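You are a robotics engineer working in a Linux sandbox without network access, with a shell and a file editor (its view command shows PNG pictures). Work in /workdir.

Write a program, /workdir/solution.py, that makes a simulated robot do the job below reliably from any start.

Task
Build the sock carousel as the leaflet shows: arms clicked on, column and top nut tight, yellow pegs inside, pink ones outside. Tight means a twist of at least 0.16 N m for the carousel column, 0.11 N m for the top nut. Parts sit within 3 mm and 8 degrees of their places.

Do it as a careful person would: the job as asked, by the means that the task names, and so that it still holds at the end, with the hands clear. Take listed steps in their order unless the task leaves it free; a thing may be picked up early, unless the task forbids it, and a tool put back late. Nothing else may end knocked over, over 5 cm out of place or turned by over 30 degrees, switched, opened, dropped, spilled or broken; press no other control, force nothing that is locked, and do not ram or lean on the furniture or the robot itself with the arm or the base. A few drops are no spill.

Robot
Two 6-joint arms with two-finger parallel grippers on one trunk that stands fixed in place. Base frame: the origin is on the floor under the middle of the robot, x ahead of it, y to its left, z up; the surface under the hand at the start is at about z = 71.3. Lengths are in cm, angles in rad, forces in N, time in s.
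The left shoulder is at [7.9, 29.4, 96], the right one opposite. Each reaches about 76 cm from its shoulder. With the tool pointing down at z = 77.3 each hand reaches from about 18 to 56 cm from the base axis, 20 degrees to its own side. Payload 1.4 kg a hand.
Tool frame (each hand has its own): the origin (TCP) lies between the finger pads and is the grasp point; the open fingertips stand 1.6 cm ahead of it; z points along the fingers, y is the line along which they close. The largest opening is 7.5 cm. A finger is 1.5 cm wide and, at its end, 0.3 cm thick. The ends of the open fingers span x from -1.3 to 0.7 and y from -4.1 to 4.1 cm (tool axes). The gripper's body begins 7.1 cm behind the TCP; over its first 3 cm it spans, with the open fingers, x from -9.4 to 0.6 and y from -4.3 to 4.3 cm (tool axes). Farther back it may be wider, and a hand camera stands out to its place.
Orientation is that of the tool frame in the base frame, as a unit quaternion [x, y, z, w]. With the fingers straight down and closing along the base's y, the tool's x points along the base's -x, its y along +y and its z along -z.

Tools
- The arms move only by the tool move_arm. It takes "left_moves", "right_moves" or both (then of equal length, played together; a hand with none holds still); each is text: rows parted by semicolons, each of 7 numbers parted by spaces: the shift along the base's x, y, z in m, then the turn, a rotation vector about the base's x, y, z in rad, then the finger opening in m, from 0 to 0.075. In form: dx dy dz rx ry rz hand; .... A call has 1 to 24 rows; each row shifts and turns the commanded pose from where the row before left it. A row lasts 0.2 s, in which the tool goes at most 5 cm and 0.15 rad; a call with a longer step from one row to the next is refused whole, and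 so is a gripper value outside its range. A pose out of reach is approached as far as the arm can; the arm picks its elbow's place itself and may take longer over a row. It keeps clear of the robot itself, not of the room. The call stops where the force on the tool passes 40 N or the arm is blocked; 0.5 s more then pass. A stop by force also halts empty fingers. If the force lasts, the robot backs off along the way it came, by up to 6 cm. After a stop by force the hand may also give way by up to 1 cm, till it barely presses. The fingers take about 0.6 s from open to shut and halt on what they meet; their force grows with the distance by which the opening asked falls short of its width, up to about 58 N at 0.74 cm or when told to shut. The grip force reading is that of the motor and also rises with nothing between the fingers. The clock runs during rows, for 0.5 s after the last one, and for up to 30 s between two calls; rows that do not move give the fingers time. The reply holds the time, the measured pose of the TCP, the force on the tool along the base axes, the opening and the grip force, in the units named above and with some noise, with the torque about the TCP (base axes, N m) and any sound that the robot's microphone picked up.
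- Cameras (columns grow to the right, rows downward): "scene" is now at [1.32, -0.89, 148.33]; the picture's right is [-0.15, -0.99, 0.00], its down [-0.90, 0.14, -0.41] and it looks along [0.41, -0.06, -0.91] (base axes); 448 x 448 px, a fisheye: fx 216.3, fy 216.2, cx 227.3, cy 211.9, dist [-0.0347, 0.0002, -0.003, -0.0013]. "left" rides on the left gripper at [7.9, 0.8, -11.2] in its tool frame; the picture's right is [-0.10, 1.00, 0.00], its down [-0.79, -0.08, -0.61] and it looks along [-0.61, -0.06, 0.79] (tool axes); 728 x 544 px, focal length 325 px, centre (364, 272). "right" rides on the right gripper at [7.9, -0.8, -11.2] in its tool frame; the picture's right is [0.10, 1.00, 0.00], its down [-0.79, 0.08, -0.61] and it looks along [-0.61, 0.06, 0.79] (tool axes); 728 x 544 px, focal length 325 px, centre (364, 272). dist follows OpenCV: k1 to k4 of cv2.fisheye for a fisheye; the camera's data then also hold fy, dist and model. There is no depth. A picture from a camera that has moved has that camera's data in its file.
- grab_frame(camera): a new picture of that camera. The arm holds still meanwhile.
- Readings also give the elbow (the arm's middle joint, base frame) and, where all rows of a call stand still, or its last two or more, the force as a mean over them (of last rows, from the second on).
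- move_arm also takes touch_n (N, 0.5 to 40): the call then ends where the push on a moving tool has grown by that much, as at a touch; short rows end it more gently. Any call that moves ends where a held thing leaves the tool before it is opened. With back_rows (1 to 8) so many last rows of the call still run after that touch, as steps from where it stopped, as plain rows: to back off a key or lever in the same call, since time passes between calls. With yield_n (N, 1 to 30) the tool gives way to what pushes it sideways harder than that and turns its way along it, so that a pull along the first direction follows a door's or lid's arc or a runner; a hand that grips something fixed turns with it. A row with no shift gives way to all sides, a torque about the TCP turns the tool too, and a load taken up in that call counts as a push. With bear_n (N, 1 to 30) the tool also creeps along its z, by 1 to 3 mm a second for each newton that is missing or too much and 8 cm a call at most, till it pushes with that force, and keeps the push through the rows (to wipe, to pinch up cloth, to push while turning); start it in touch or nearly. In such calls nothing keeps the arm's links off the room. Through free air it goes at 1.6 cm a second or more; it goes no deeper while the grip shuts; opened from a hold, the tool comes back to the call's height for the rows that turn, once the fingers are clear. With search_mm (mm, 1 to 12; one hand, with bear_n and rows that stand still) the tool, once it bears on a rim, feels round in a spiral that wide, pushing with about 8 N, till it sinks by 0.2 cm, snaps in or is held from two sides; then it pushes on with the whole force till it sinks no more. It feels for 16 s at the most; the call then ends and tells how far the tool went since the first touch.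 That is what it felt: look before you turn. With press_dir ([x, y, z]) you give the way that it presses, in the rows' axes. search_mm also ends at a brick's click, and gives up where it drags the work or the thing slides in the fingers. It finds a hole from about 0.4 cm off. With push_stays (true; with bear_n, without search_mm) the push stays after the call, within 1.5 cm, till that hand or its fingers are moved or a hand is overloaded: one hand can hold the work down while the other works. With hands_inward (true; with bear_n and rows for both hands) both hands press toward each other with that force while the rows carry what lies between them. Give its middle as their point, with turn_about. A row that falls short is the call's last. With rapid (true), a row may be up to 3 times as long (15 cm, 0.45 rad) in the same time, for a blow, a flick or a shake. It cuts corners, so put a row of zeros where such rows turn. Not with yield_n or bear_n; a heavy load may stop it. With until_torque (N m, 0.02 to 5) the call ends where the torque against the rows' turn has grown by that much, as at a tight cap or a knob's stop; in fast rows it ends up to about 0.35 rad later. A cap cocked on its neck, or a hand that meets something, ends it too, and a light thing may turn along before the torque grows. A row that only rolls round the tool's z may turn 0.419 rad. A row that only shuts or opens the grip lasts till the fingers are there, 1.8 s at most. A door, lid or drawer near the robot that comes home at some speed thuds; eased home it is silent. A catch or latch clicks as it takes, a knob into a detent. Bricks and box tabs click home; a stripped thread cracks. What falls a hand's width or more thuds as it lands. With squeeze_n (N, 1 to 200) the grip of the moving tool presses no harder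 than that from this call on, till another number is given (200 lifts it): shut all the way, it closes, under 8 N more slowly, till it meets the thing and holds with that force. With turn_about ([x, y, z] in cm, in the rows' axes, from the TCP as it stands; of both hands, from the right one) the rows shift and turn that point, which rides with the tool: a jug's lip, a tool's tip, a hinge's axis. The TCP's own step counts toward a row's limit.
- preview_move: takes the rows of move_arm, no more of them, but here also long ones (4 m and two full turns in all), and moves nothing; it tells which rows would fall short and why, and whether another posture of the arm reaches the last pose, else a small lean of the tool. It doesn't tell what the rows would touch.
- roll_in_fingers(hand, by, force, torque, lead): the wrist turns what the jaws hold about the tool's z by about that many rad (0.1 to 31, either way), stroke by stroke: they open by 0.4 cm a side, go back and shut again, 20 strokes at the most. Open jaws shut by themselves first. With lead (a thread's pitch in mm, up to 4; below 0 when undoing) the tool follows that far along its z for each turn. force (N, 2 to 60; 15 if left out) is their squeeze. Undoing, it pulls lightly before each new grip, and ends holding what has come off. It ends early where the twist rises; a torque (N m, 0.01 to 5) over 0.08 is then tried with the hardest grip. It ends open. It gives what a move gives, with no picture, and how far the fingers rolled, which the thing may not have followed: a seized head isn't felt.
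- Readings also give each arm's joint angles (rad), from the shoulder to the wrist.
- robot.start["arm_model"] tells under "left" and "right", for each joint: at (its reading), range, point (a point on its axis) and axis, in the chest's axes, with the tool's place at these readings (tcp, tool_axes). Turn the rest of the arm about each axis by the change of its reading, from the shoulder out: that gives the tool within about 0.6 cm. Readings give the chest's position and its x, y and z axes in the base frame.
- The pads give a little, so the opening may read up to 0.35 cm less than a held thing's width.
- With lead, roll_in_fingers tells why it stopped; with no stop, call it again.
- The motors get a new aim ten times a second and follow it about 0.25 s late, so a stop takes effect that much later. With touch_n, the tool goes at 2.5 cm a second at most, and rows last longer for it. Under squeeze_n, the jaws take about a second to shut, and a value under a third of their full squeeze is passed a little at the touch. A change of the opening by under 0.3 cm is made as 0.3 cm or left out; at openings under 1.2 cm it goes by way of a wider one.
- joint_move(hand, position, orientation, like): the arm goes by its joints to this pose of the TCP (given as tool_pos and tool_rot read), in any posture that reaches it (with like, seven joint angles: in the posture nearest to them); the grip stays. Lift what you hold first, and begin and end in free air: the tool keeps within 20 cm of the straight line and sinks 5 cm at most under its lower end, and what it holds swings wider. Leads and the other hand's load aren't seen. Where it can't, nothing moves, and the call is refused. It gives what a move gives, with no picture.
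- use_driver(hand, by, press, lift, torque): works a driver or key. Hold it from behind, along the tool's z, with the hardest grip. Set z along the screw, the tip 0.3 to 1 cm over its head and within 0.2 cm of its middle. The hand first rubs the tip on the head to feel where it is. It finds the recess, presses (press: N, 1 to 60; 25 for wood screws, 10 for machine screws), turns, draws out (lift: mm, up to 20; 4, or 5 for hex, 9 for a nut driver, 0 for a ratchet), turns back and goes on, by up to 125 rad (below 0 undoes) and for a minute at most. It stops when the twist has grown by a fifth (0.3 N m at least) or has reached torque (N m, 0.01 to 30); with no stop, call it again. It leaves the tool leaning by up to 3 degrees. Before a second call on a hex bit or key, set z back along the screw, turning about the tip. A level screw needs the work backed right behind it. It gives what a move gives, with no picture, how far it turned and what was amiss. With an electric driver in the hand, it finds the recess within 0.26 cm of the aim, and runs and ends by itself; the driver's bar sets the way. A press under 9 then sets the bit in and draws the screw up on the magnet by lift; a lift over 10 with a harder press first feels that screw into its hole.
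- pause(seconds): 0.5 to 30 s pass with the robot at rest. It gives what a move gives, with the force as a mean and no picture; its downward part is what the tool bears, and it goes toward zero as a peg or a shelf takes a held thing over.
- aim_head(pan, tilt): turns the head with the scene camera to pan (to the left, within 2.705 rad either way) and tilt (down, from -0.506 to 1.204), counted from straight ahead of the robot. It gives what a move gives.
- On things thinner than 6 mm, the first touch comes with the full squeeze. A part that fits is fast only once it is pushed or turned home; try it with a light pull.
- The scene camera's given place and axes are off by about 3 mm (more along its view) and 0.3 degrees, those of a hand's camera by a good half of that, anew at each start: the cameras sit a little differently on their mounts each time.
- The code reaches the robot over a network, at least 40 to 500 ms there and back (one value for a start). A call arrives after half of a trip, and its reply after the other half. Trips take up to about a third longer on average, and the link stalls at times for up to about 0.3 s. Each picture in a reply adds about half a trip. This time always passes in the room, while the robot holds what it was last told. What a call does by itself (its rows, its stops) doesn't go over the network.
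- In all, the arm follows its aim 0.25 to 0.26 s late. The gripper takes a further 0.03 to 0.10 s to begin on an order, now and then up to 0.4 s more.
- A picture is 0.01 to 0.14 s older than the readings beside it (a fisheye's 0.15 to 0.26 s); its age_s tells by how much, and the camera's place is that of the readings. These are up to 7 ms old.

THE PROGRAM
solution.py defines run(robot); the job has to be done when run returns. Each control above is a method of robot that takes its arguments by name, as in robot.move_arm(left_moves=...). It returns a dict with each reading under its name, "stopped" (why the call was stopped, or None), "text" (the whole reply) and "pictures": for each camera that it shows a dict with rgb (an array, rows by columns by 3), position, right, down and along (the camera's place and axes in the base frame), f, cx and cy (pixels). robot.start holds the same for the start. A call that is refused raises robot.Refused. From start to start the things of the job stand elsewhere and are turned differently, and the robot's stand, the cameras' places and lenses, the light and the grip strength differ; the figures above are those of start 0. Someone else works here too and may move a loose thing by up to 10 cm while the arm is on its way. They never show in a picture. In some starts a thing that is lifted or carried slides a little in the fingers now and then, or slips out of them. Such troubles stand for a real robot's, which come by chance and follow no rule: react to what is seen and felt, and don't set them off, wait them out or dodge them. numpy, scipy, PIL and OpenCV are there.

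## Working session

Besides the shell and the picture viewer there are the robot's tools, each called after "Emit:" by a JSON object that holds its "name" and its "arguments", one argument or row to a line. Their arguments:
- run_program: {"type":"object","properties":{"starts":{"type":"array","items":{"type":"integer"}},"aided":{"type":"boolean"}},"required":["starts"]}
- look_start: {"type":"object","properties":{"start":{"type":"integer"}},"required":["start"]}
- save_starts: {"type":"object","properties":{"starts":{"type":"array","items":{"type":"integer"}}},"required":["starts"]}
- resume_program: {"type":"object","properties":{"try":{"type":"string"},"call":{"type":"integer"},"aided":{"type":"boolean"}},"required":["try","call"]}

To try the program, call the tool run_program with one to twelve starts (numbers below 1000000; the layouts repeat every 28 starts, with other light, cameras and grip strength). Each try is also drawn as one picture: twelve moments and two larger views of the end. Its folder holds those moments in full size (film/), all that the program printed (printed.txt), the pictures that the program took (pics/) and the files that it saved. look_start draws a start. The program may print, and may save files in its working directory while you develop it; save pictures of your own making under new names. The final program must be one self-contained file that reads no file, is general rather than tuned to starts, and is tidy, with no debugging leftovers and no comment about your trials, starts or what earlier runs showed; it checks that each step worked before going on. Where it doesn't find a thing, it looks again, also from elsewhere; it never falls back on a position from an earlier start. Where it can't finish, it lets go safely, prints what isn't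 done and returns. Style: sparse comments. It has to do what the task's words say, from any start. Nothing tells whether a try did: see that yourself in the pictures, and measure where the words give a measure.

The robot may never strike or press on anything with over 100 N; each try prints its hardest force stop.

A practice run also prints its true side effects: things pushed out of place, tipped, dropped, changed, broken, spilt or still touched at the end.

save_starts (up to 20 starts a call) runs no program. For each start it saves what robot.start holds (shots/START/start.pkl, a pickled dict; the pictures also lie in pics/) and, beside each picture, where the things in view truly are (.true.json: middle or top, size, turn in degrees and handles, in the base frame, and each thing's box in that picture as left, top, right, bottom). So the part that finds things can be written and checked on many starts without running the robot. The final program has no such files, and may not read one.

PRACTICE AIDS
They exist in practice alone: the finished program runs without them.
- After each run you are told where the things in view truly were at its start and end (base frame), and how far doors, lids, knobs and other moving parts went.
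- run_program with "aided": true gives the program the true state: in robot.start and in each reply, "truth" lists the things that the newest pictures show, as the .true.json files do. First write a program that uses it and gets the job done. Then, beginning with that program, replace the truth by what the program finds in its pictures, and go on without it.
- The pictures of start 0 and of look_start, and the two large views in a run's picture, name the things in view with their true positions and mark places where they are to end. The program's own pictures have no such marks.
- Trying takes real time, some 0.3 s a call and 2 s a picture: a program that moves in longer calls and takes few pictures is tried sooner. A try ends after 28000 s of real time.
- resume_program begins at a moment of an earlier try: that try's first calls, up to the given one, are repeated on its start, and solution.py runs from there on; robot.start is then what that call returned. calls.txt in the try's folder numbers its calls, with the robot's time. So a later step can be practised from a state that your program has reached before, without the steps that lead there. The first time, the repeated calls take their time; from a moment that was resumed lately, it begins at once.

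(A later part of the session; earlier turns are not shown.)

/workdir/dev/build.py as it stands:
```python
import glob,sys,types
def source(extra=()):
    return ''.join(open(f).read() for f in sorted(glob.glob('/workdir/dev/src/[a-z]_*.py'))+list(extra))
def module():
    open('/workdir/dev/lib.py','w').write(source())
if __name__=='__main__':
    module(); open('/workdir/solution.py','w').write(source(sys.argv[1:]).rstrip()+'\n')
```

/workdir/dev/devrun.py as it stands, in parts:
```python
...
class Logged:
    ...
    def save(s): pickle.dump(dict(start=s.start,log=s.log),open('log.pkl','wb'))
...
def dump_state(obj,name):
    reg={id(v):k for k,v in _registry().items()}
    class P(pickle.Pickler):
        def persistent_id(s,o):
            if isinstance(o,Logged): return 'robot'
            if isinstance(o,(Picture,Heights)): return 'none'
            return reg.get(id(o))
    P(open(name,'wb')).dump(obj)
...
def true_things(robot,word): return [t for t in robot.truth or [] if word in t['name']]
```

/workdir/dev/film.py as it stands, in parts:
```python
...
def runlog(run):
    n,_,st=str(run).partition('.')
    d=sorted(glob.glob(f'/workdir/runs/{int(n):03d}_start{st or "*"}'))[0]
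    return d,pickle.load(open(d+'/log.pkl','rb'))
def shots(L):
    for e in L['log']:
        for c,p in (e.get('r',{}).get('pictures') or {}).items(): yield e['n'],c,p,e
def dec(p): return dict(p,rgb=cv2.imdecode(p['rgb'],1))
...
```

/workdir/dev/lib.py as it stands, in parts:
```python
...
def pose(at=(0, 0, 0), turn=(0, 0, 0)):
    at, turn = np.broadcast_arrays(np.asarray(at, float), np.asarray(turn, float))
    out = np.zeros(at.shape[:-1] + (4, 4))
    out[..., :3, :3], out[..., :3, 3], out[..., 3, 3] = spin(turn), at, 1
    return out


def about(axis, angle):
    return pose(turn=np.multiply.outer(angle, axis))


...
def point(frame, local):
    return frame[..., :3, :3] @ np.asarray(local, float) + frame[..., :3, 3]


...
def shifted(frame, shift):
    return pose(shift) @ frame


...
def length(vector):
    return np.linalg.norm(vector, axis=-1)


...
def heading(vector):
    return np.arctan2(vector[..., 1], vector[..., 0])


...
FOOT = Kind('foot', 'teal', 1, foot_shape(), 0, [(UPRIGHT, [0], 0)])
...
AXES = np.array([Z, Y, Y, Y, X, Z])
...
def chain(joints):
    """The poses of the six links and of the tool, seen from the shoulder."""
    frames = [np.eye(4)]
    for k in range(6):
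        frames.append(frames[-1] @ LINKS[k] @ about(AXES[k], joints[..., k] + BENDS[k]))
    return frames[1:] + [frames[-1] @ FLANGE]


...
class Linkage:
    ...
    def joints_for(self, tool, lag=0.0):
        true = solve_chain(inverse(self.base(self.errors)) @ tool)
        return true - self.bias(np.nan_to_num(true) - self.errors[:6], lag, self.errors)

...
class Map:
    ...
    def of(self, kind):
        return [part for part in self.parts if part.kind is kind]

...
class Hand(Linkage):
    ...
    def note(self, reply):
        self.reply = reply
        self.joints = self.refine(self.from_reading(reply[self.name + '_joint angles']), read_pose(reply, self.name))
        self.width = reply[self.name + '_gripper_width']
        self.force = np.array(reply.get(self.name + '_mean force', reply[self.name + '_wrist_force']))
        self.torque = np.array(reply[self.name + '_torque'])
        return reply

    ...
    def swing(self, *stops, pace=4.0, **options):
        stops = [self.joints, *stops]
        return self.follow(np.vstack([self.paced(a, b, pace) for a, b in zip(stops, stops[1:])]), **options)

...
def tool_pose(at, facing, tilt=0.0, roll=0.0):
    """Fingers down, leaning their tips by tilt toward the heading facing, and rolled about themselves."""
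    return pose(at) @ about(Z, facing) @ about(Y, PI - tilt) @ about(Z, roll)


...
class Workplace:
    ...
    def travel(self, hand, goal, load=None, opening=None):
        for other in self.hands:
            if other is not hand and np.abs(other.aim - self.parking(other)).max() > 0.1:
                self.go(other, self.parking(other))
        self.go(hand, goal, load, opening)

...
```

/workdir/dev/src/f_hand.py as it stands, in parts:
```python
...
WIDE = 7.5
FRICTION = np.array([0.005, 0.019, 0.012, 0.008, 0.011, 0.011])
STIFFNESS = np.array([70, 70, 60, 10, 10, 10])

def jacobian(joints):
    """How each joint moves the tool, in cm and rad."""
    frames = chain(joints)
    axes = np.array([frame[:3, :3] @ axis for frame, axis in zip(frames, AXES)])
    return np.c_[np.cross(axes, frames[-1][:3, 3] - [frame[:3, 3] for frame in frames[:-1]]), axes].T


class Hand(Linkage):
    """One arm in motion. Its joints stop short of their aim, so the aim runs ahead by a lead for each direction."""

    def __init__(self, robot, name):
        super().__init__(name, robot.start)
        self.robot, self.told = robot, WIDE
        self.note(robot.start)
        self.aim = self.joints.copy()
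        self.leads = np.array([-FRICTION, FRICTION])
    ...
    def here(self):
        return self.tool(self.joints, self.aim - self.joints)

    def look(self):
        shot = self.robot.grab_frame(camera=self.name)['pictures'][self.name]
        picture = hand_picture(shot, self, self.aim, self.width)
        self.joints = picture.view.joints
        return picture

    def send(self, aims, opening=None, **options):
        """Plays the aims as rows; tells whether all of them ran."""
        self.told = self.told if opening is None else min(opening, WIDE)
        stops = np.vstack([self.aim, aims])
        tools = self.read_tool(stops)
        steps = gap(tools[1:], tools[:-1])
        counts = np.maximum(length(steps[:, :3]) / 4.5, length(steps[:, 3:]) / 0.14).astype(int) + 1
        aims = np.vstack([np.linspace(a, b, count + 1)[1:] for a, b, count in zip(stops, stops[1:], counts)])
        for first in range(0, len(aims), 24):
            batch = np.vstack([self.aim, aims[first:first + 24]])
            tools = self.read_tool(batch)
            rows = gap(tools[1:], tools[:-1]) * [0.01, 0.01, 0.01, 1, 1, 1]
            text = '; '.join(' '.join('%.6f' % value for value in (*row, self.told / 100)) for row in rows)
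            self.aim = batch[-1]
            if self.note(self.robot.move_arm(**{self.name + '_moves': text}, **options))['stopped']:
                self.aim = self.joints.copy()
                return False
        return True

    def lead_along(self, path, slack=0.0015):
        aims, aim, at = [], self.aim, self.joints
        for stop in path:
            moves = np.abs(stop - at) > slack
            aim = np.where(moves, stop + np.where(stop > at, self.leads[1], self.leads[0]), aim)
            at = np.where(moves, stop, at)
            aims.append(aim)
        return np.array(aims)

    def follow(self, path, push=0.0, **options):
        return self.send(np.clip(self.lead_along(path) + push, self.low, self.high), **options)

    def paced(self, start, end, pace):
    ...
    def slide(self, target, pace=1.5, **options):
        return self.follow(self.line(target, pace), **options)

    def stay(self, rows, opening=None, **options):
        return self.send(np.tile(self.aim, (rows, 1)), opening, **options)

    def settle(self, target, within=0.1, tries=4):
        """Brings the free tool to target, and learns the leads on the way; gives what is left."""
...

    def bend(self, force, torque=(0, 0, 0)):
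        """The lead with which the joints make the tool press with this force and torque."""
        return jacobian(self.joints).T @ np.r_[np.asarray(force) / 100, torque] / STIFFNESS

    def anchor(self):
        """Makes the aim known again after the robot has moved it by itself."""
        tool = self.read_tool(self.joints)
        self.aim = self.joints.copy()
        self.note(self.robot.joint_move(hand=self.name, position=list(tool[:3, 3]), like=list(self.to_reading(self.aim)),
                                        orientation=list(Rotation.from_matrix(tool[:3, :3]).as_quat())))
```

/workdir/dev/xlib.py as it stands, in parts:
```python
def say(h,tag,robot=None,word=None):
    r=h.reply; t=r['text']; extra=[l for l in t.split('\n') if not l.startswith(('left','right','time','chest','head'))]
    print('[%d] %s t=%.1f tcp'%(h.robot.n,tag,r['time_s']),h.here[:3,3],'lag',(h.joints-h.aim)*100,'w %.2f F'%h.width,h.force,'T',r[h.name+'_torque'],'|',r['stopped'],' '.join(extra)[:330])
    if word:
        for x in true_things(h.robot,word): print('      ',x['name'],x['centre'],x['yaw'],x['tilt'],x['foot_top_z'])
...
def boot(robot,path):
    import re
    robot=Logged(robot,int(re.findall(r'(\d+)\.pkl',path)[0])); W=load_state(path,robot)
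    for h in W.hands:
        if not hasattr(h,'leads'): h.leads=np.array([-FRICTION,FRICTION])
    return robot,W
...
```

View /workdir/dev/a.png

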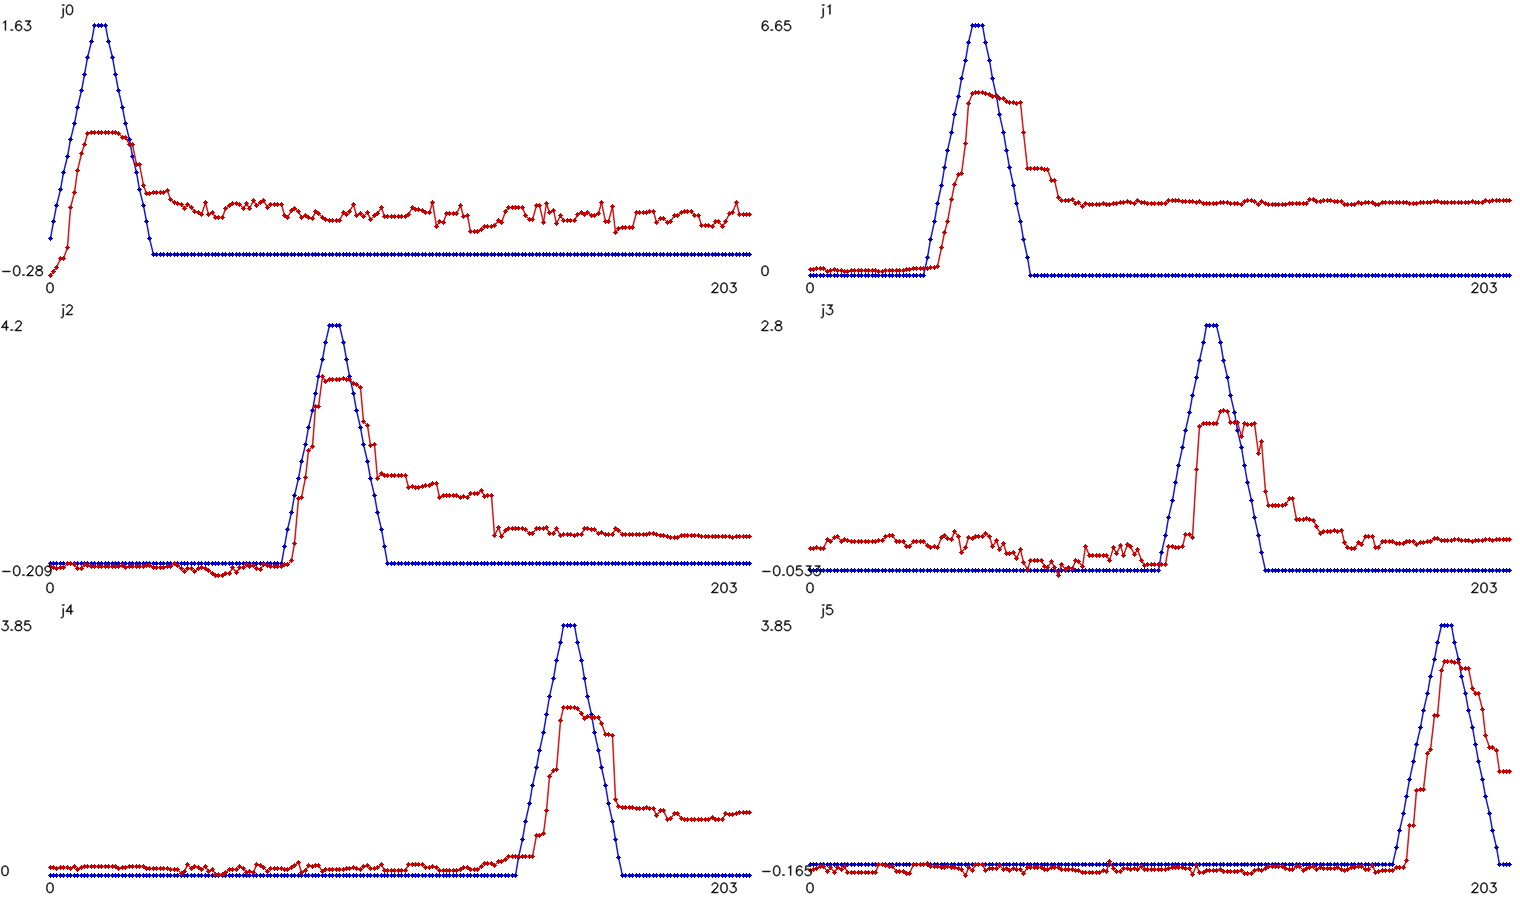

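```bash
cd /workdir && python3 - <<'E'
s=open('/workdir/dev/src/f_hand.py').read()
old=s[s.index("def jacobian"):s.index("class Hand")]
new='''def jacobian(joints):
    """How each joint moves the tool, in cm and rad."""
    frames = chain(joints)
    axes = np.stack([frame[..., :3, :3] @ axis for frame, axis in zip(frames, AXES)], -2)
    arms = np.stack([frames[-1][..., :3, 3] - frame[..., :3, 3] for frame in frames[:-1]], -2)
    return np.swapaxes(np.concatenate([np.cross(axes, arms), axes], -1), -1, -2)


def bend(joints, force):
    """The lead with which the soft joints make the tool press with this force."""
    return np.asarray(force) / 100 @ jacobian(joints)[..., :3, :] / STIFFNESS


'''
s=s.replace(old,new)
old=s[s.index("    def bend(self"):s.index("    def anchor")]
s=s.replace(old,'')
s=s.replace('''    def follow(self, path, push=0.0, **options):
        return self.send(np.clip(self.lead_along(path) + push, self.low, self.high), **options)
''','''    def follow(self, path, push=0.0, opening=None, **options):
        """Takes the tool along a path of joints, pressing down with push; the fingers move first."""
        aims = np.clip(self.lead_along(path) + bend(path, -push * Z), self.low, self.high)
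        if opening is not None and abs(min(opening, WIDE) - self.told) > 0.05:
            aims = np.vstack([self.aim, aims])
        return self.send(aims, opening, **options)
''')
s=s.replace('''        aims, aim, at = [], self.aim, self.joints
''','''        aims, aim, at = [], self.joints + (self.aim - self.joints).clip(*self.leads), self.joints
''')
open('/workdir/dev/src/f_hand.py','w').write(s)
E
cat > dev/x6.py <<'E'
def run(robot):
    robot,W=boot(robot,'/workdir/runs/015_start1/state_152.pkl')
    try:
        h=W.h; h.leads=np.array([-FRICTION,FRICTION]); h.anchor(); foot=W.map.of(FOOT)[0]; t0=time.time()
        f=heading(foot.frame[:3,3]-h.shoulder[:3,3]); z=2.6+7.0+0.8-0.4
        def T(roll): return tool_pose(point(foot.frame,z*Z),f,0,0)@about(Z,roll)
        h.slide(shifted(T(-1.55),2*Z),opening=5.2); h.settle(shifted(T(-1.55),2*Z),0.3,2); h.slide(T(-1.55)); say(h,'at')
        for k in range(30):
            ok=h.follow(h.joints_for(T(np.linspace(-1.55,1.55,24)[1:])),push=3,opening=0,until_torque=0.2); 
            c=true_things(robot,'column'); print(k,'roll %.2f'%h.joints[5],'tcp',h.here[:3,3],'w',h.width,'F',h.force,'T',h.torque,h.reply['stopped'],[(x['centre'],x['yaw'],x['foot_top_z'][0]) for x in true_things(robot,'column')+true_things(robot,'foot')])
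            if not ok or true_things(robot,'column')[0]['foot_top_z'][0]<75.35:
                say(h,'end'); break
            z=true_things(robot,'column')[0]['foot_top_z'][0]-74+7.4
            h.slide(h.here)
            h.follow(h.joints_for(T(np.linspace(1.55,-1.55,24)[1:])),opening=5.2)
            if k==0: h.look(); say(h,'back')
        print(time.time()-t0); h.look()
        dump_state(W,'state_%d.pkl'%robot.n)
    except Exception: traceback.print_exc(file=sys.stdout)
    robot.save()
E
sed -i "s/robot=Logged(robot,int(re.findall(r'(\\\\d+)\\\\.pkl',path)\[0\])); W=load_state(path,robot)/&/" dev/xlib.py
python3 dev/build.py dev/devrun.py dev/xlib.py dev/x6.py; cat > dev/p <<'E'
#!/bin/bash
d=$(ls -d /workdir/runs/* | tail -1); echo $d $(ls $d | grep state); cat $d/printed.txt | head -n ${2:-1000} | cut -c1-${1:-240}
E
chmod +x dev/p
```

```text
(no output)
```

Emit:
{"name": "resume_program", "arguments": {
  "try": "015_start1",
  "call": 152,
  "aided": true
}}

```text
start 1: the program ran to its end; ended at 245 s after 11 calls; force stops 0; side effects: cr column is still touched; picture: runs/017_start1/film.png
truly, at the start (base frame, cm): weighted carousel foot middle [37.8, 6.1, 75.8], turned -91.0 degrees; carousel hub middle [48.3, -24.1, 75.1], turned -125.0 degrees; carousel arm middle [23.7, -17.2, 74.5], turned -106.0 degrees; carousel arm middle [30.4, -15.8, 74.5], turned -90.0 degrees; carousel arm middle [36.0, -13.1, 74.5], turned -89.0 degrees; carousel arm middle [46.2, -9.7, 74.5], turned -100.0 degrees; yellow sock peg middle [44.6, -32.5, 76.6], turned 139.0 degrees; yellow sock peg middle [20.9, -27.7, 76.6], turned 162.0 degrees; yellow sock peg middle [41.3, -15.9, 76.6], turned 88.0 degrees; yellow sock peg middle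 [38.8, -22.3, 76.6], turned 23.0 degrees; pink sock peg middle [32.1, -8.1, 76.6], turned 170.0 degrees; pink sock peg middle [41.5, -10.3, 76.6], turned 174.0 degrees; pink sock peg middle [47.9, -37.4, 76.6], turned -103.0 degrees; carousel column middle [26.3, -3.3, 75.6], turned -171.0 degrees; top nut middle [63.9, -34.8, 75.0], turned -179.0 degrees; peg block middle [32.5, -29.5, 75.2], turned -90.0 degrees
truly, at the end (base frame, cm): weighted carousel foot middle [37.8, 6.1, 75.8], turned -91.0 degrees; carousel hub middle [48.3, -24.1, 75.1], turned -125.0 degrees; carousel arm middle [23.7, -17.2, 74.5], turned -106.0 degrees; carousel arm middle [30.4, -15.8, 74.5], turned -90.0 degrees; carousel arm middle [36.0, -13.1, 74.5], turned -89.0 degrees; carousel arm middle [46.2, -9.7, 74.5], turned -100.0 degrees; yellow sock peg middle [44.6, -32.5, 76.6], turned 139.0 degrees; pink sock peg middle [24.1, -41.3, 76.6], turned -158.0 degrees; pink sock peg middle [41.5, -10.3, 76.6], turned 174.0 degrees; pink sock peg middle [47.9, -37.4, 76.6], turned -103.0 degrees; carousel column middle [37.8, 6.1, 82.5], turned -103.0 degrees; top nut middle [63.9, -34.8, 75.0], turned -179.0 degrees; crank grip middle [43.5, 24.5, 75.7], turned 90.0 degrees; crank arm middle [36.5, 28.3, 75.4], turned -90.0 degrees; carousel leaflet middle [64.5, -4.4, 87.3], turned -88.0 degrees; brake disc middle [43.0, 33.0, 74.5], turned -90.0 degrees
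[155] at t=227.6 tcp [37.79  6.1  83.98] lag [-0.25 -1.92 -1.02  1.46  0.08 -0.96] w 5.30 F [0.1 0.7 2.7] T [0.02, 0.03, 0.04] | None 
0 roll 1.40 tcp [38.15  6.14 83.92] w 2.95 F [ 3.9 -1.5  3.4] T [-0.27 -0.06  0.1 ] None [([37.8, 6.1, 82.5], -88.0, 76.5), ([37.8, 6.1, 75.8], -91.0, 74.0)]
[161] back t=242.6 tcp [37.84  6.16 83.56] lag [-0.51  2.71 -1.12  0.91  0.63  1.82] w 5.15 F [ 4.9 -3.4 -1. ] T [-0.02, 0.06, -0.01] | None 
1 roll -1.19 tcp [38.12  5.93 83.49] w 2.95 F [2.3 0.3 1.4] T [-0.42 -0.49 -0.05] stopped in row 6 (left hand): the torque grew by the amount asked; the commanded pose is now the measured one [([37.8, 6.1, 82.5], -104.0, 76.5), ([37.8, 6.1, 75.8], -91.0, 74.0)]
[162] end t=244.8 tcp [38.12  5.93 83.49] lag [0. 0. 0. 0. 0. 0.] w 2.95 F [2.3 0.3 1.4] T [-0.42, -0.49, -0.05] | stopped in row 6 (left hand): the torque grew by the amount asked; the commanded pose is now the measured one stopped in row 6 (left hand): the torque grew by the amount asked; the commanded pose is now the measured one
18.05949831008911
```

```bash
cd /workdir && dev/p 220 14
```

```text
/workdir/runs/017_start1 state_163.pkl
[155] at t=227.6 tcp [37.79  6.1  83.98] lag [-0.25 -1.92 -1.02  1.46  0.08 -0.96] w 5.30 F [0.1 0.7 2.7] T [0.02, 0.03, 0.04] | None 
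0 roll 1.40 tcp [38.15  6.14 83.92] w 2.95 F [ 3.9 -1.5  3.4] T [-0.27 -0.06  0.1 ] None [([37.8, 6.1, 82.5], -88.0, 76.5), ([37.8, 6.1, 75.8], -91.0, 74.0)]
[161] back t=242.6 tcp [37.84  6.16 83.56] lag [-0.51  2.71 -1.12  0.91  0.63  1.82] w 5.15 F [ 4.9 -3.4 -1. ] T [-0.02, 0.06, -0.01] | None 
1 roll -1.19 tcp [38.12  5.93 83.49] w 2.95 F [2.3 0.3 1.4] T [-0.42 -0.49 -0.05] stopped in row 6 (left hand): the torque grew by the amount asked; the commanded pose is now the measured one [([37.8, 6.1, 82.5], -104.0,
[162] end t=244.8 tcp [38.12  5.93 83.49] lag [0. 0. 0. 0. 0. 0.] w 2.95 F [2.3 0.3 1.4] T [-0.42, -0.49, -0.05] | stopped in row 6 (left hand): the torque grew by the amount asked; the commanded pose is now the measured
18.05949831008911
```

```bash
cd /workdir && cat > dev/x6.py <<'E'
def run(robot):
    robot,W=boot(robot,'/workdir/runs/015_start1/state_152.pkl')
    try:
        h=W.h; h.leads=np.array([-FRICTION,FRICTION]); h.anchor(); foot=W.map.of(FOOT)[0]; t0=time.time()
        f=heading(foot.frame[:3,3]-h.shoulder[:3,3]); z=2.6+7.0+0.8-0.4
        def T(roll): return tool_pose(point(foot.frame,z*Z),f,0,0)@about(Z,roll)
        h.slide(shifted(T(-1.55),2*Z),opening=5.2); h.settle(shifted(T(-1.55),2*Z),0.3,2); h.slide(T(-1.55)); say(h,'at')
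        for k in range(4):
            h.note(robot.roll_in_fingers(hand=h.name,by=16,force=15,torque=0.22,lead=2)); say(h,'roll %.2f'%h.joints[5])
            print([(x['centre'],x['yaw'],x['foot_top_z'][0]) for x in true_things(robot,'column')+true_things(robot,'foot')],time.time()-t0)
            if true_things(robot,'column')[0]['foot_top_z'][0]<75.35: break
        h.look()
        dump_state(W,'state_%d.pkl'%robot.n)
    except Exception: traceback.print_exc(file=sys.stdout)
    robot.save()
E
python3 dev/build.py dev/devrun.py dev/xlib.py dev/x6.py
```

```text
(no output)
```

Emit:
{"name": "resume_program", "arguments": {
  "try": "015_start1",
  "call": 152,
  "aided": true
}}

```text
start 1: the program ran to its end; ended at 305 s after 8 calls; force stops 0; side effects: cr column is still touched; picture: runs/018_start1/film.png
truly, at the start (base frame, cm): weighted carousel foot middle [37.8, 6.1, 75.8], turned -91.0 degrees; carousel hub middle [48.3, -24.1, 75.1], turned -125.0 degrees; carousel arm middle [23.7, -17.2, 74.5], turned -106.0 degrees; carousel arm middle [30.4, -15.8, 74.5], turned -90.0 degrees; carousel arm middle [36.0, -13.1, 74.5], turned -89.0 degrees; carousel arm middle [46.2, -9.7, 74.5], turned -100.0 degrees; yellow sock peg middle [44.6, -32.5, 76.6], turned 139.0 degrees; yellow sock peg middle [20.9, -27.7, 76.6], turned 162.0 degrees; yellow sock peg middle [41.3, -15.9, 76.6], turned 88.0 degrees; yellow sock peg middle [38.8, -22.3, 76.6], turned 23.0 degrees; pink sock peg middle [32.1, -8.1, 76.6], turned 170.0 degrees; pink sock peg middle [41.5, -10.3, 76.6], turned 174.0 degrees; pink sock peg middle [47.9, -37.4, 76.6], turned -103.0 degrees; carousel column middle [26.3, -3.3, 75.6], turned -171.0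 degrees; top nut middle [63.9, -34.8, 75.0], turned -179.0 degrees; peg block middle [32.5, -29.5, 75.2], turned -90.0 degrees
truly, at the end (base frame, cm): weighted carousel foot middle [37.9, 6.2, 75.8], turned -93.0 degrees; carousel hub middle [48.3, -24.1, 75.1], turned -125.0 degrees; carousel arm middle [23.7, -17.2, 74.5], turned -106.0 degrees; carousel arm middle [30.4, -15.8, 74.5], turned -90.0 degrees; carousel arm middle [36.0, -13.1, 74.5], turned -89.0 degrees; carousel arm middle [46.2, -9.7, 74.5], turned -100.0 degrees; yellow sock peg middle [44.6, -32.5, 76.6], turned 139.0 degrees; yellow sock peg middle [20.9, -27.7, 76.6], turned 162.0 degrees; pink sock peg middle [32.1, -8.1, 76.6], turned 170.0 degrees; pink sock peg middle [24.1, -41.3, 76.6], turned -158.0 degrees; pink sock peg middle [41.5, -10.3, 76.6], turned 174.0 degrees; pink sock peg middle [47.9, -37.4, 76.6], turned -103.0 degrees; carousel column middle [38.0, 6.2, 82.4], turned -132.0 degrees; top nut middle [63.9, -34.8, 75.0], turned -179.0 degrees; crank arm middle [36.5, 28.3, 75.4], turned -90.0 degrees; carousel leaflet middle [64.5, -4.4, 87.3], turned -88.0 degrees
[155] at t=227.6 tcp [37.79  6.1  83.98] lag [-0.25 -1.92 -1.02  1.46  0.08 -0.96] w 5.30 F [0.1 0.7 2.7] T [0.02, 0.03, 0.04] | None 
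[156] roll 1.86 t=297.0 tcp [37.83  5.03 81.41] lag [-24.05   2.26   2.47  -0.55  -1.09 330.28] w 7.45 F [ 2.54 -1.75  0.26] T [0.01, -0.05, -0.06] | None fingers rolled: 4.276 strokes: 5
[([37.8, 6.1, 82.4], -152.0, 76.5), ([37.8, 6.1, 75.8], -92.0, 74.0)] 53.494624614715576
[157] roll 1.86 t=300.8 tcp [37.09  5.26 81.6 ] lag [-24.66   2.36   1.42   3.51  -0.44 330.  ] w 3.65 F [-0.14  0.48 -0.18] T [0.0, 0.01, -0.02] | the grip shut on nothing fingers rolled: 0.0 strokes: 0 stopped: the grip shut on nothing
[([37.8, 6.1, 82.4], -149.0, 76.5), ([37.8, 6.1, 75.8], -92.0, 74.0)] 56.41147422790527
[158] roll 1.85 t=303.0 tcp [36.    5.28 81.47] lag [-25.3    1.59   2.9    5.04   2.36 329.23] w 0.00 F [-1.17 -0.72  1.35] T [0.02, -0.07, 0.0] | the jaws are shut, and hold nothing fingers rolled: 0.0 strokes: 0 stopped: the jaws are shut, and hold nothing
[([38.0, 6.2, 82.4], -132.0, 76.5), ([37.9, 6.2, 75.8], -93.0, 74.0)] 58.37445878982544
[159] roll 1.85 t=305.1 tcp [36.    5.28 81.47] lag [-25.3    1.59   2.9    5.04   2.36 329.23] w 0.00 F [-1.05 -1.89  0.61] T [0.05, -0.07, 0.05] | the jaws are shut, and hold nothing fingers rolled: 0.0 strokes: 0 stopped: the jaws are shut, and hold nothing
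[([38.0, 6.2, 82.4], -132.0, 76.5), ([37.9, 6.2, 75.8], -93.0, 74.0)] 60.19924879074097
```

```bash
cd /workdir && python3 - <<'E'
s=open('/workdir/dev/src/f_hand.py').read()
s=s.replace('''        counts = np.maximum(length(steps[:, :3]) / 4.5, length(steps[:, 3:]) / 0.14).astype(int) + 1
''','''        counts = np.maximum(length(steps[:, :3]) / 4.5, length(steps[:, 3:]) / 0.14)
        counts = (counts / (3 if options.get('rapid') else 1)).astype(int) + 1
''')
open('/workdir/dev/src/f_hand.py','w').write(s)
E
cat > dev/x6.py <<'E'
def run(robot):
    robot,W=boot(robot,'/workdir/runs/015_start1/state_152.pkl')
    try:
        h=W.h; h.leads=np.array([-FRICTION,FRICTION]); h.anchor(); foot=W.map.of(FOOT)[0]; t0=time.time()
        f=heading(foot.frame[:3,3]-h.shoulder[:3,3]); z=2.6+7.0+0.8-0.4
        def T(roll): return tool_pose(point(foot.frame,z*Z),f,0,0)@about(Z,roll)
        h.slide(shifted(T(-1.8),2*Z),opening=5.2); h.settle(shifted(T(-1.8),2*Z),0.3,2); h.slide(T(-1.8)); say(h,'at')
        for k in range(24):
            ok=h.follow(h.joints_for(T(np.linspace(-1.8,1.8,16)[1:])),push=2,opening=0,squeeze_n=15,rapid=True); a=(h.joints-h.aim)[5]
            h.stay(1)
            print(k,'lag5 %.3f %.3f'%(a,(h.joints-h.aim)[5]),h.here[:3,3],'w',h.width,'F',h.force,'T',h.torque,h.reply['stopped'],[(x['centre'],x['yaw'],x['foot_top_z'][0]) for x in true_things(robot,'column')+true_things(robot,'foot')],int(time.time()-t0))
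            if not ok or abs(true_things(robot,'foot')[0]['yaw']+91)>20 or h.torque[2]>0.2:
                say(h,'end'); break
            z=true_things(robot,'column')[0]['foot_top_z'][0]-74+7.4
            h.follow(h.joints_for(T(np.linspace(1.8,-1.8,16)[1:])),opening=5.5,rapid=True)
        print(time.time()-t0); h.look()
        dump_state(W,'state_%d.pkl'%robot.n)
    except Exception: traceback.print_exc(file=sys.stdout)
    robot.save()
E
python3 dev/build.py dev/devrun.py dev/xlib.py dev/x6.py
```

```text
(no output)
```

Emit:
{"name": "resume_program", "arguments": {
  "try": "015_start1",
  "call": 152,
  "aided": true
}}

```text
start 1: the program ran to its end; ended at 288 s after 22 calls; force stops 0; side effects: cr column is still touched; picture: runs/019_start1/film.png
truly, at the start (base frame, cm): weighted carousel foot middle [37.8, 6.1, 75.8], turned -91.0 degrees; carousel hub middle [48.3, -24.1, 75.1], turned -125.0 degrees; carousel arm middle [23.7, -17.2, 74.5], turned -106.0 degrees; carousel arm middle [30.4, -15.8, 74.5], turned -90.0 degrees; carousel arm middle [36.0, -13.1, 74.5], turned -89.0 degrees; carousel arm middle [46.2, -9.7, 74.5], turned -100.0 degrees; yellow sock peg middle [44.6, -32.5, 76.6], turned 139.0 degrees; yellow sock peg middle [20.9, -27.7, 76.6], turned 162.0 degrees; yellow sock peg middle [41.3, -15.9, 76.6], turned 88.0 degrees; yellow sock peg middle [38.8, -22.3, 76.6], turned 23.0 degrees; pink sock peg middle [32.1, -8.1, 76.6], turned 170.0 degrees; pink sock peg middle [41.5, -10.3, 76.6], turned 174.0 degrees; pink sock peg middle [47.9, -37.4, 76.6], turned -103.0 degrees; carousel column middle [26.3, -3.3, 75.6], turned -171.0 degrees; top nut middle [63.9, -34.8, 75.0], turned -179.0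 degrees; peg block middle [32.5, -29.5, 75.2], turned -90.0 degrees
truly, at the end (base frame, cm): weighted carousel foot middle [37.8, 6.1, 75.8], turned -92.0 degrees; carousel hub middle [48.3, -24.1, 75.1], turned -125.0 degrees; carousel arm middle [23.7, -17.2, 74.5], turned -106.0 degrees; carousel arm middle [30.4, -15.8, 74.5], turned -90.0 degrees; carousel arm middle [36.0, -13.1, 74.5], turned -89.0 degrees; carousel arm middle [46.2, -9.7, 74.5], turned -100.0 degrees; yellow sock peg middle [44.6, -32.5, 76.6], turned 139.0 degrees; yellow sock peg middle [41.3, -15.9, 76.6], turned 88.0 degrees; yellow sock peg middle [38.8, -22.3, 76.6], turned 23.0 degrees; pink sock peg middle [24.1, -41.3, 76.6], turned -158.0 degrees; pink sock peg middle [41.5, -10.3, 76.6], turned 174.0 degrees; pink sock peg middle [47.9, -37.4, 76.6], turned -103.0 degrees; carousel column middle [37.8, 6.1, 82.1], turned 86.0 degrees; top nut middle [63.9, -34.8, 75.0], turned -179.0 degrees; crank arm middle [36.5, 28.3, 75.4], turned -90.0 degrees; carousel leaflet middle [64.5, -4.4, 87.3], turned -88.0 degrees
[156] at t=228.4 tcp [37.63  6.23 83.96] lag [-0.58 -2.38 -0.23  1.32  0.14  0.44] w 5.30 F [0.5 0.4 1.5] T [-0.01, 0.05, -0.04] | None 
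0 lag5 -0.059 -0.018 [38.19  6.05 83.62] w 2.95 F [ 3.33 -1.67  0.65] T [-0.18 -0.11  0.03] None [([37.8, 6.1, 82.5], -118.0, 76.5), ([37.8, 6.1, 75.8], -91.0, 74.0)] 8
1 lag5 -0.061 -0.017 [38.22  6.07 83.38] w 2.95 F [ 4.17 -1.9   0.29] T [-0.15 -0.02  0.08] None [([37.8, 6.1, 82.4], 37.0, 76.5), ([37.8, 6.1, 75.8], -91.0, 74.0)] 17
2 lag5 -0.065 -0.021 [38.27  6.13 83.47] w 2.98 F [ 3.33 -2.25  0.54] T [-0.19 -0.11  0.03] None [([37.8, 6.1, 82.3], -169.0, 76.4), ([37.8, 6.1, 75.8], -91.0, 74.0)] 27
3 lag5 -0.056 -0.013 [38.27  6.19 83.34] w 2.95 F [ 2.83 -1.69 -0.3 ] T [-0.12 -0.12  0.09] None [([37.8, 6.1, 82.2], -14.0, 76.3), ([37.8, 6.1, 75.8], -91.0, 74.0)] 36
4 lag5 -0.056 -0.016 [38.2   6.07 83.14] w 2.95 F [ 3.85 -2.37  0.06] T [-0.13 -0.03  0.06] None [([37.8, 6.1, 82.2], 140.0, 76.2), ([37.8, 6.1, 75.8], -91.0, 74.0)] 46
5 lag5 -0.074 -0.033 [38.82  6.71 82.91] w 2.9 F [ 5.07 -1.81  0.1 ] T [-0.06 -0.01  0.25] None [([37.8, 6.1, 82.1], 86.0, 76.2), ([37.8, 6.1, 75.8], -92.0, 74.0)] 55
[173] end t=287.6 tcp [38.82  6.71 82.91] lag [ 1.36  2.07 -0.38 -3.27 -2.26 -3.31] w 2.90 F [ 5.07 -1.81  0.1 ] T [-0.06, -0.01, 0.25] | None 
55.606462240219116
```

```bash
cd /workdir && python3 dev/film.py 19 "range(-1,0)" 1 1.6 "(100,0,628,420)"; cp dev/a.png dev/b.png; python3 - <<'E'
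import sys; sys.path.insert(0,'/workdir/dev')
from film import *
import cv2
d,L=runlog(13); P={n:dec(p)['rgb'][...,::-1] for n,c,p,e in shots(L)}
print(list(P))
a=cv2.imread('dev/b.png'); im=[cv2.resize(P[n][0:420,100:628],None,fx=1.6,fy=1.6,interpolation=cv2.INTER_CUBIC) for n in (99,)]
cv2.imwrite('dev/a.png',np.hstack([a]+im))
E
ls runs/019_start1/film
```

```text
[174]
[42, 50, 56, 60, 63, 72, 78, 82, 85, 93, 99, 101, 103, 105, 107]
00_224s.png
01_224s.png
02_239s.png
03_239s.png
04_255s.png
05_255s.png
06_271s.png
07_271s.png
08_287s.png
09_287s.png
10_288s.png
11_288s.png
```

View /workdir/dev/a.png

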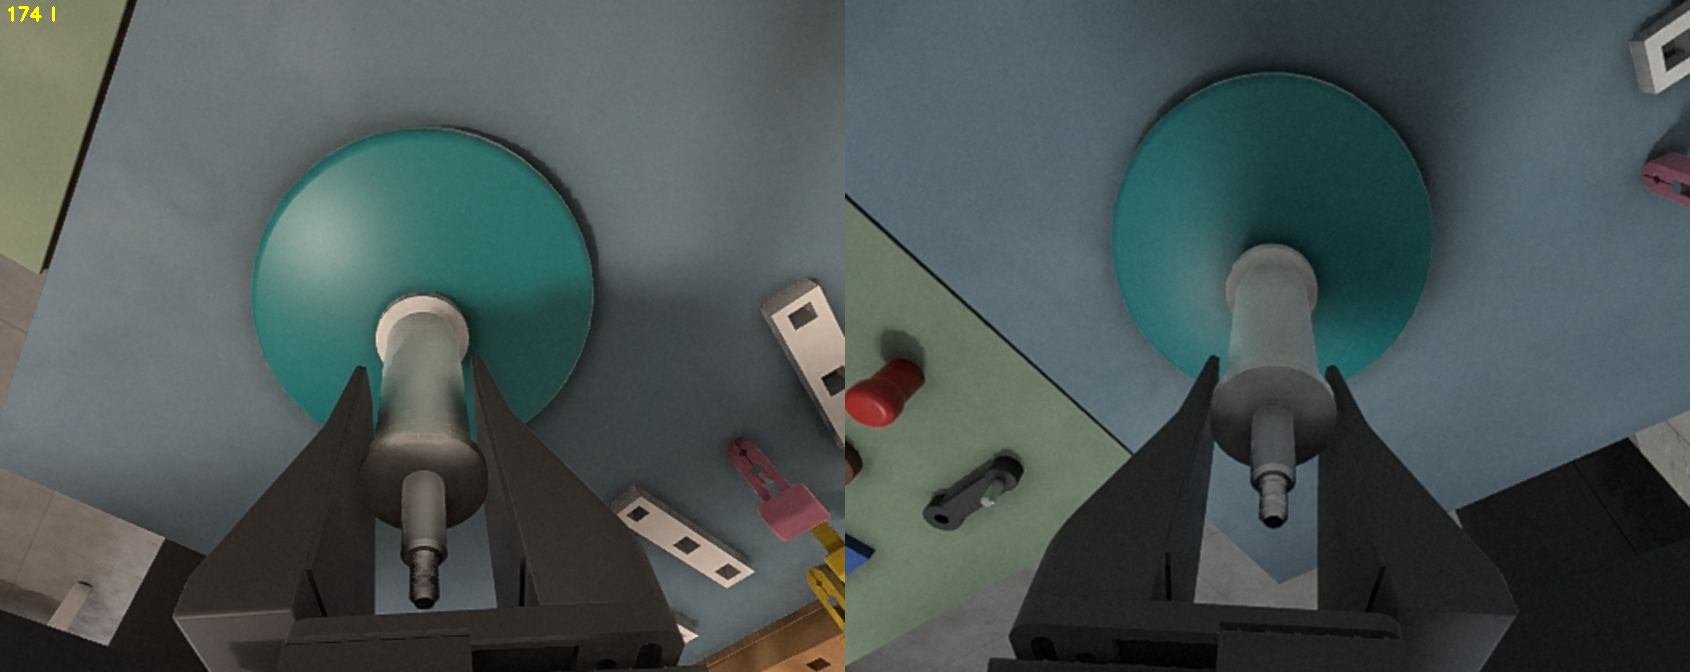

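View /workdir/runs/019_start1/film.png

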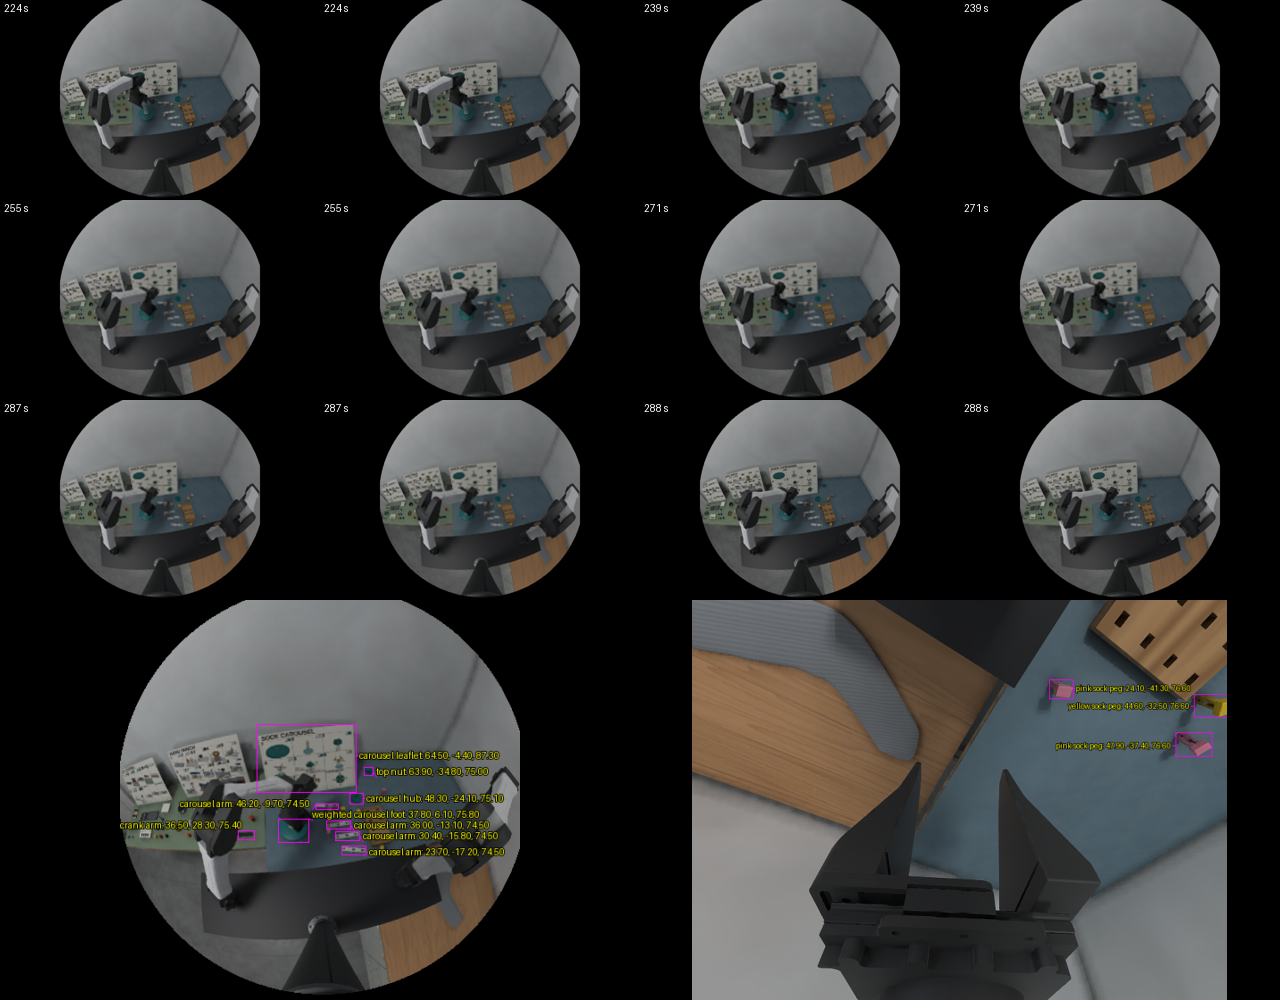

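```bash
cd /workdir && cat > dev/x6.py <<'E'
def tr(robot,*words): return [(x['centre'],x['yaw'],x['tilt'],x['foot_top_z'][0]) for w in words for x in true_things(robot,w)]
def run(robot):
    robot,W=boot(robot,'/workdir/runs/019_start1/state_174.pkl')
    try:
        h=W.h; foot=W.map.of(FOOT)[0]; t0=time.time()
        f=heading(foot.frame[:3,3]-h.shoulder[:3,3]); z=2.15+7.0+0.8-0.3
        def T(roll): return tool_pose(point(foot.frame,z*Z),f,0,0)@about(Z,roll)
        for push,sq in ((0,25),(0,200),(10,200),(25,200)):
            h.swing(*h.joints_for(T(np.linspace(h.joints[5],-0.8,6))),opening=5.5); h.settle(T(-0.8),0.2,2)
            h.stay(1,0,squeeze_n=sq); print('push',push,sq,h.reply['left_grip_force'])
            for k in range(1,7):
                h.follow(h.joints_for(T(np.array([-0.8+0.03*k]*2))),push=push)
                print('  lag5 %.3f'%((h.joints-h.aim)[5]),h.here[:3,3],'F',h.force,'T',h.torque,tr(robot,'column','foot'),[l for l in h.reply['text'].split('\n') if 'sound' in l or 'heard' in l])
            h.slide(h.here)
        h.stay(1,6); h.slide(shifted(h.here,8*Z))
        W.travel(h,h.joints_for(tool_pose(point(foot.frame,6*Z),f,1.0)@pose(-9*Z))); h.look()
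        dump_state(W,'state_%d.pkl'%robot.n)
    except Exception: traceback.print_exc(file=sys.stdout)
    robot.save()
E
python3 dev/build.py dev/devrun.py dev/xlib.py dev/x6.py
```

```text
(no output)
```

Emit:
{"name": "resume_program", "arguments": {
  "try": "019_start1",
  "call": 174,
  "aided": true
}}

```text
start 1: the program ran to its end; ended at 345 s after 45 calls; force stops 0; side effects: none; picture: runs/020_start1/film.png
truly, at the start (base frame, cm): weighted carousel foot middle [37.8, 6.1, 75.8], turned -91.0 degrees; carousel hub middle [48.3, -24.1, 75.1], turned -125.0 degrees; carousel arm middle [23.7, -17.2, 74.5], turned -106.0 degrees; carousel arm middle [30.4, -15.8, 74.5], turned -90.0 degrees; carousel arm middle [36.0, -13.1, 74.5], turned -89.0 degrees; carousel arm middle [46.2, -9.7, 74.5], turned -100.0 degrees; yellow sock peg middle [44.6, -32.5, 76.6], turned 139.0 degrees; yellow sock peg middle [20.9, -27.7, 76.6], turned 162.0 degrees; yellow sock peg middle [41.3, -15.9, 76.6], turned 88.0 degrees; yellow sock peg middle [38.8, -22.3, 76.6], turned 23.0 degrees; pink sock peg middle [32.1, -8.1, 76.6], turned 170.0 degrees; pink sock peg middle [41.5, -10.3, 76.6], turned 174.0 degrees; pink sock peg middle [47.9, -37.4, 76.6], turned -103.0 degrees; carousel column middle [26.3, -3.3, 75.6], turned -171.0 degrees; top nut middle [63.9, -34.8, 75.0], turned -179.0 degrees; peg block middle [32.5, -29.5, 75.2], turned -90.0 degrees
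truly, at the end (base frame, cm): weighted carousel foot middle [37.8, 6.3, 75.8], turned -99.0 degrees; carousel hub middle [48.3, -24.1, 75.1], turned -125.0 degrees; carousel arm middle [23.7, -17.2, 74.5], turned -106.0 degrees; carousel arm middle [30.4, -15.8, 74.5], turned -90.0 degrees; carousel arm middle [36.0, -13.1, 74.5], turned -89.0 degrees; carousel arm middle [46.2, -9.7, 74.5], turned -100.0 degrees; yellow sock peg middle [44.6, -32.5, 76.6], turned 139.0 degrees; yellow sock peg middle [41.3, -15.9, 76.6], turned 88.0 degrees; yellow sock peg middle [38.8, -22.3, 76.6], turned 23.0 degrees; pink sock peg middle [32.1, -8.1, 76.6], turned 170.0 degrees; pink sock peg middle [24.1, -41.3, 76.6], turned -158.0 degrees; pink sock peg middle [41.5, -10.3, 76.6], turned 174.0 degrees; pink sock peg middle [47.9, -37.4, 76.6], turned -103.0 degrees; carousel column middle [37.8, 6.3, 82.1], turned 79.0 degrees; top nut middle [63.9, -34.8, 75.0], turned -179.0 degrees; crank grip middle [43.5, 24.5, 75.7], turned 90.0 degrees
6.2), ([37.8, 6.1, 75.8], -93.0, 0, 74.0)] []
  lag5 -0.055 [37.91  6.08 83.51] F [-5.4  2.3  0.3] T [ 0.32 -0.05  0.46] [([37.7, 6.2, 82.1], 84.0, 0, 76.2), ([37.7, 6.2, 75.8], -95.0, 0, 74.0)] []
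  lag5 -0.043 [37.95  6.23 83.54] F [-4.7  3.9 -0.3] T [-0.26 -0.13  0.37] [([37.8, 6.3, 82.2], 82.0, 0, 76.2), ([37.8, 6.3, 75.8], -97.0, 0, 74.0)] []
  lag5 -0.046 [38.    6.24 83.58] F [-0.7 -0.3 -3. ] T [0.27 0.2  0.35] [([37.8, 6.3, 82.2], 80.0, 0, 76.2), ([37.8, 6.3, 75.8], -98.0, 0, 74.0)] []
  lag5 -0.055 [37.95  6.21 83.53] F [-5.8  3.8  0.1] T [-0.04 -0.03  0.47] [([37.8, 6.3, 82.1], 79.0, 0, 76.2), ([37.8, 6.3, 75.8], -99.0, 0, 74.0)] []
push 10 200 53.9
  lag5 -0.033 [37.88  6.21 83.53] F [-2.6  2.6 10.8] T [ 0.04 -0.2   0.4 ] [([37.8, 6.3, 82.1], 79.0, 0, 76.2), ([37.8, 6.3, 75.8], -99.0, 0, 74.0)] []
  lag5 -0.057 [37.87  6.18 83.53] F [-4.5  3.1 11.8] T [ 0.04 -0.18  0.58] [([37.8, 6.3, 82.1], 79.0, 0, 76.2), ([37.8, 6.3, 75.8], -99.0, 0, 74.0)] []
  lag5 -0.066 [37.89  6.2  83.52] F [-4.7  3.9 12.4] T [-0.04 -0.17  0.7 ] [([37.8, 6.3, 82.1], 79.0, 0, 76.2), ([37.8, 6.3, 75.8], -99.0, 0, 74.0)] []
  lag5 -0.076 [37.93  6.21 83.52] F [-5.7  2.4 12.1] T [-0.08 -0.14  0.7 ] [([37.8, 6.3, 82.1], 79.0, 0, 76.2), ([37.8, 6.3, 75.8], -99.0, 0, 74.0)] []
  lag5 -0.074 [37.94  6.23 83.5 ] F [-5.6  2.9 11. ] T [-0.09 -0.13  0.73] [([37.8, 6.3, 82.1], 79.0, 0, 76.2), ([37.8, 6.3, 75.8], -99.0, 0, 74.0)] []
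  lag5 -0.079 [37.94  6.23 83.57] F [ 2.3 -1.6  8.4] T [0.2  0.17 0.64] [([37.8, 6.3, 82.1], 79.0, 0, 76.2), ([37.8, 6.3, 75.8], -99.0, 0, 74.0)] []
push 25 200 54.1
  lag5 -0.030 [37.77  6.27 83.11] F [-1.7  1.8 28.5] T [-0.1  -0.38  0.39] [([37.8, 6.3, 82.1], 79.0, 0, 76.2), ([37.8, 6.3, 75.8], -99.0, 0, 74.0)] []
  lag5 -0.055 [37.85  6.2  83.34] F [ 1.4 -1.4 23.2] T [0.17 0.02 0.48] [([37.8, 6.3, 82.1], 79.0, 0, 76.2), ([37.8, 6.3, 75.8], -99.0, 0, 74.0)] []
  lag5 -0.077 [37.87  6.23 83.33] F [-1.7  0.  21.3] T [ 0.01 -0.15  0.78] [([37.8, 6.3, 82.1], 79.0, 0, 76.2), ([37.8, 6.3, 75.8], -99.0, 0, 74.0)] []
  lag5 -0.055 [37.81  6.23 83.15] F [-1.9  2.6 27.8] T [ 0.06 -0.28  0.48] [([37.8, 6.3, 82.1], 79.0, 0, 76.2), ([37.8, 6.3, 75.8], -99.0, 0, 74.0)] []
  lag5 -0.068 [37.91  6.25 83.21] F [ 1.5 -1.4 22.5] T [0.12 0.01 0.6 ] [([37.8, 6.3, 82.1], 79.0, 0, 76.2), ([37.8, 6.3, 75.8], -99.0, 0, 74.0)] []
  lag5 -0.077 [37.88  6.27 83.19] F [-1.9  0.6 21.9] T [ 0.1  -0.02  0.68] [([37.8, 6.3, 82.1], 79.0, 0, 76.2), ([37.8, 6.3, 75.8], -99.0, 0, 74.0)] []
```

```bash
cd /workdir && dev/p 200 12; python3 dev/film.py 20 "range(-1,0)" 1 1.6 "(100,0,628,420)"
```

```text
/workdir/runs/020_start1 state_219.pkl
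push 0 25 20.6
  lag5 -0.033 [37.91  5.95 83.48] F [-5.6  3.3 -0.4] T [-0.05 -0.07  0.25] [([37.8, 6.1, 82.1], 86.0, 0, 76.2), ([37.8, 6.1, 75.8], -92.0, 0, 74.0)] []
  lag5 -0.044 [37.99  6.04 83.47] F [-5.1  1.7  0.2] T [ 0.12 -0.01  0.26] [([37.8, 6.1, 82.2], 86.0, 0, 76.2), ([37.8, 6.1, 75.8], -92.0, 0, 74.0)] []
  lag5 -0.049 [37.99  6.   83.49] F [-5.3  2.7 -0.3] T [ 0.02 -0.01  0.43] [([37.8, 6.1, 82.2], 86.0, 0, 76.2), ([37.8, 6.1, 75.8], -92.0, 0, 74.0)] []
  lag5 -0.054 [38.    6.01 83.49] F [-5.   2.2 -0.7] T [0.05 0.04 0.43] [([37.8, 6.1, 82.2], 86.0, 0, 76.2), ([37.8, 6.1, 75.8], -92.0, 0, 74.0)] []
  lag5 -0.059 [38.06  6.04 83.48] F [-5.3  3.5 -1. ] T [-0.04  0.02  0.5 ] [([37.8, 6.1, 82.1], 86.0, 0, 76.2), ([37.8, 6.1, 75.8], -93.0, 0, 74.0)] []
  lag5 -0.054 [38.08  6.07 83.49] F [-3.4  1.5 -0.2] T [0.07 0.08 0.5 ] [([37.8, 6.1, 82.1], 86.0, 0, 76.2), ([37.8, 6.1, 75.8], -93.0, 0, 74.0)] []
push 0 200 54.8
  lag5 -0.035 [37.93  5.97 83.51] F [-5.   1.6 -0.8] T [0.23 0.01 0.26] [([37.8, 6.1, 82.2], 86.0, 0, 76.2), ([37.8, 6.1, 75.8], -93.0, 0, 74.0)] []
  lag5 -0.056 [37.99  6.07 83.52] F [-6.   2.6 -0.2] T [ 0.17 -0.2   0.53] [([37.8, 6.1, 82.1], 86.0, 0, 76.2), ([37.8, 6.1, 75.8], -93.0, 0, 74.0)] []
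  lag5 -0.055 [37.91  6.08 83.51] F [-5.4  2.3  0.3] T [ 0.32 -0.05  0.46] [([37.7, 6.2, 82.1], 84.0, 0, 76.2), ([37.7, 6.2, 75.8], -95.0, 0, 74.0)] []
  lag5 -0.043 [37.95  6.23 83.54] F [-4.7  3.9 -0.3] T [-0.26 -0.13  0.37] [([37.8, 6.3, 82.2], 82.0, 0, 76.2), ([37.8, 6.3, 75.8], -97.0, 0, 74.0)] []
[219]
```

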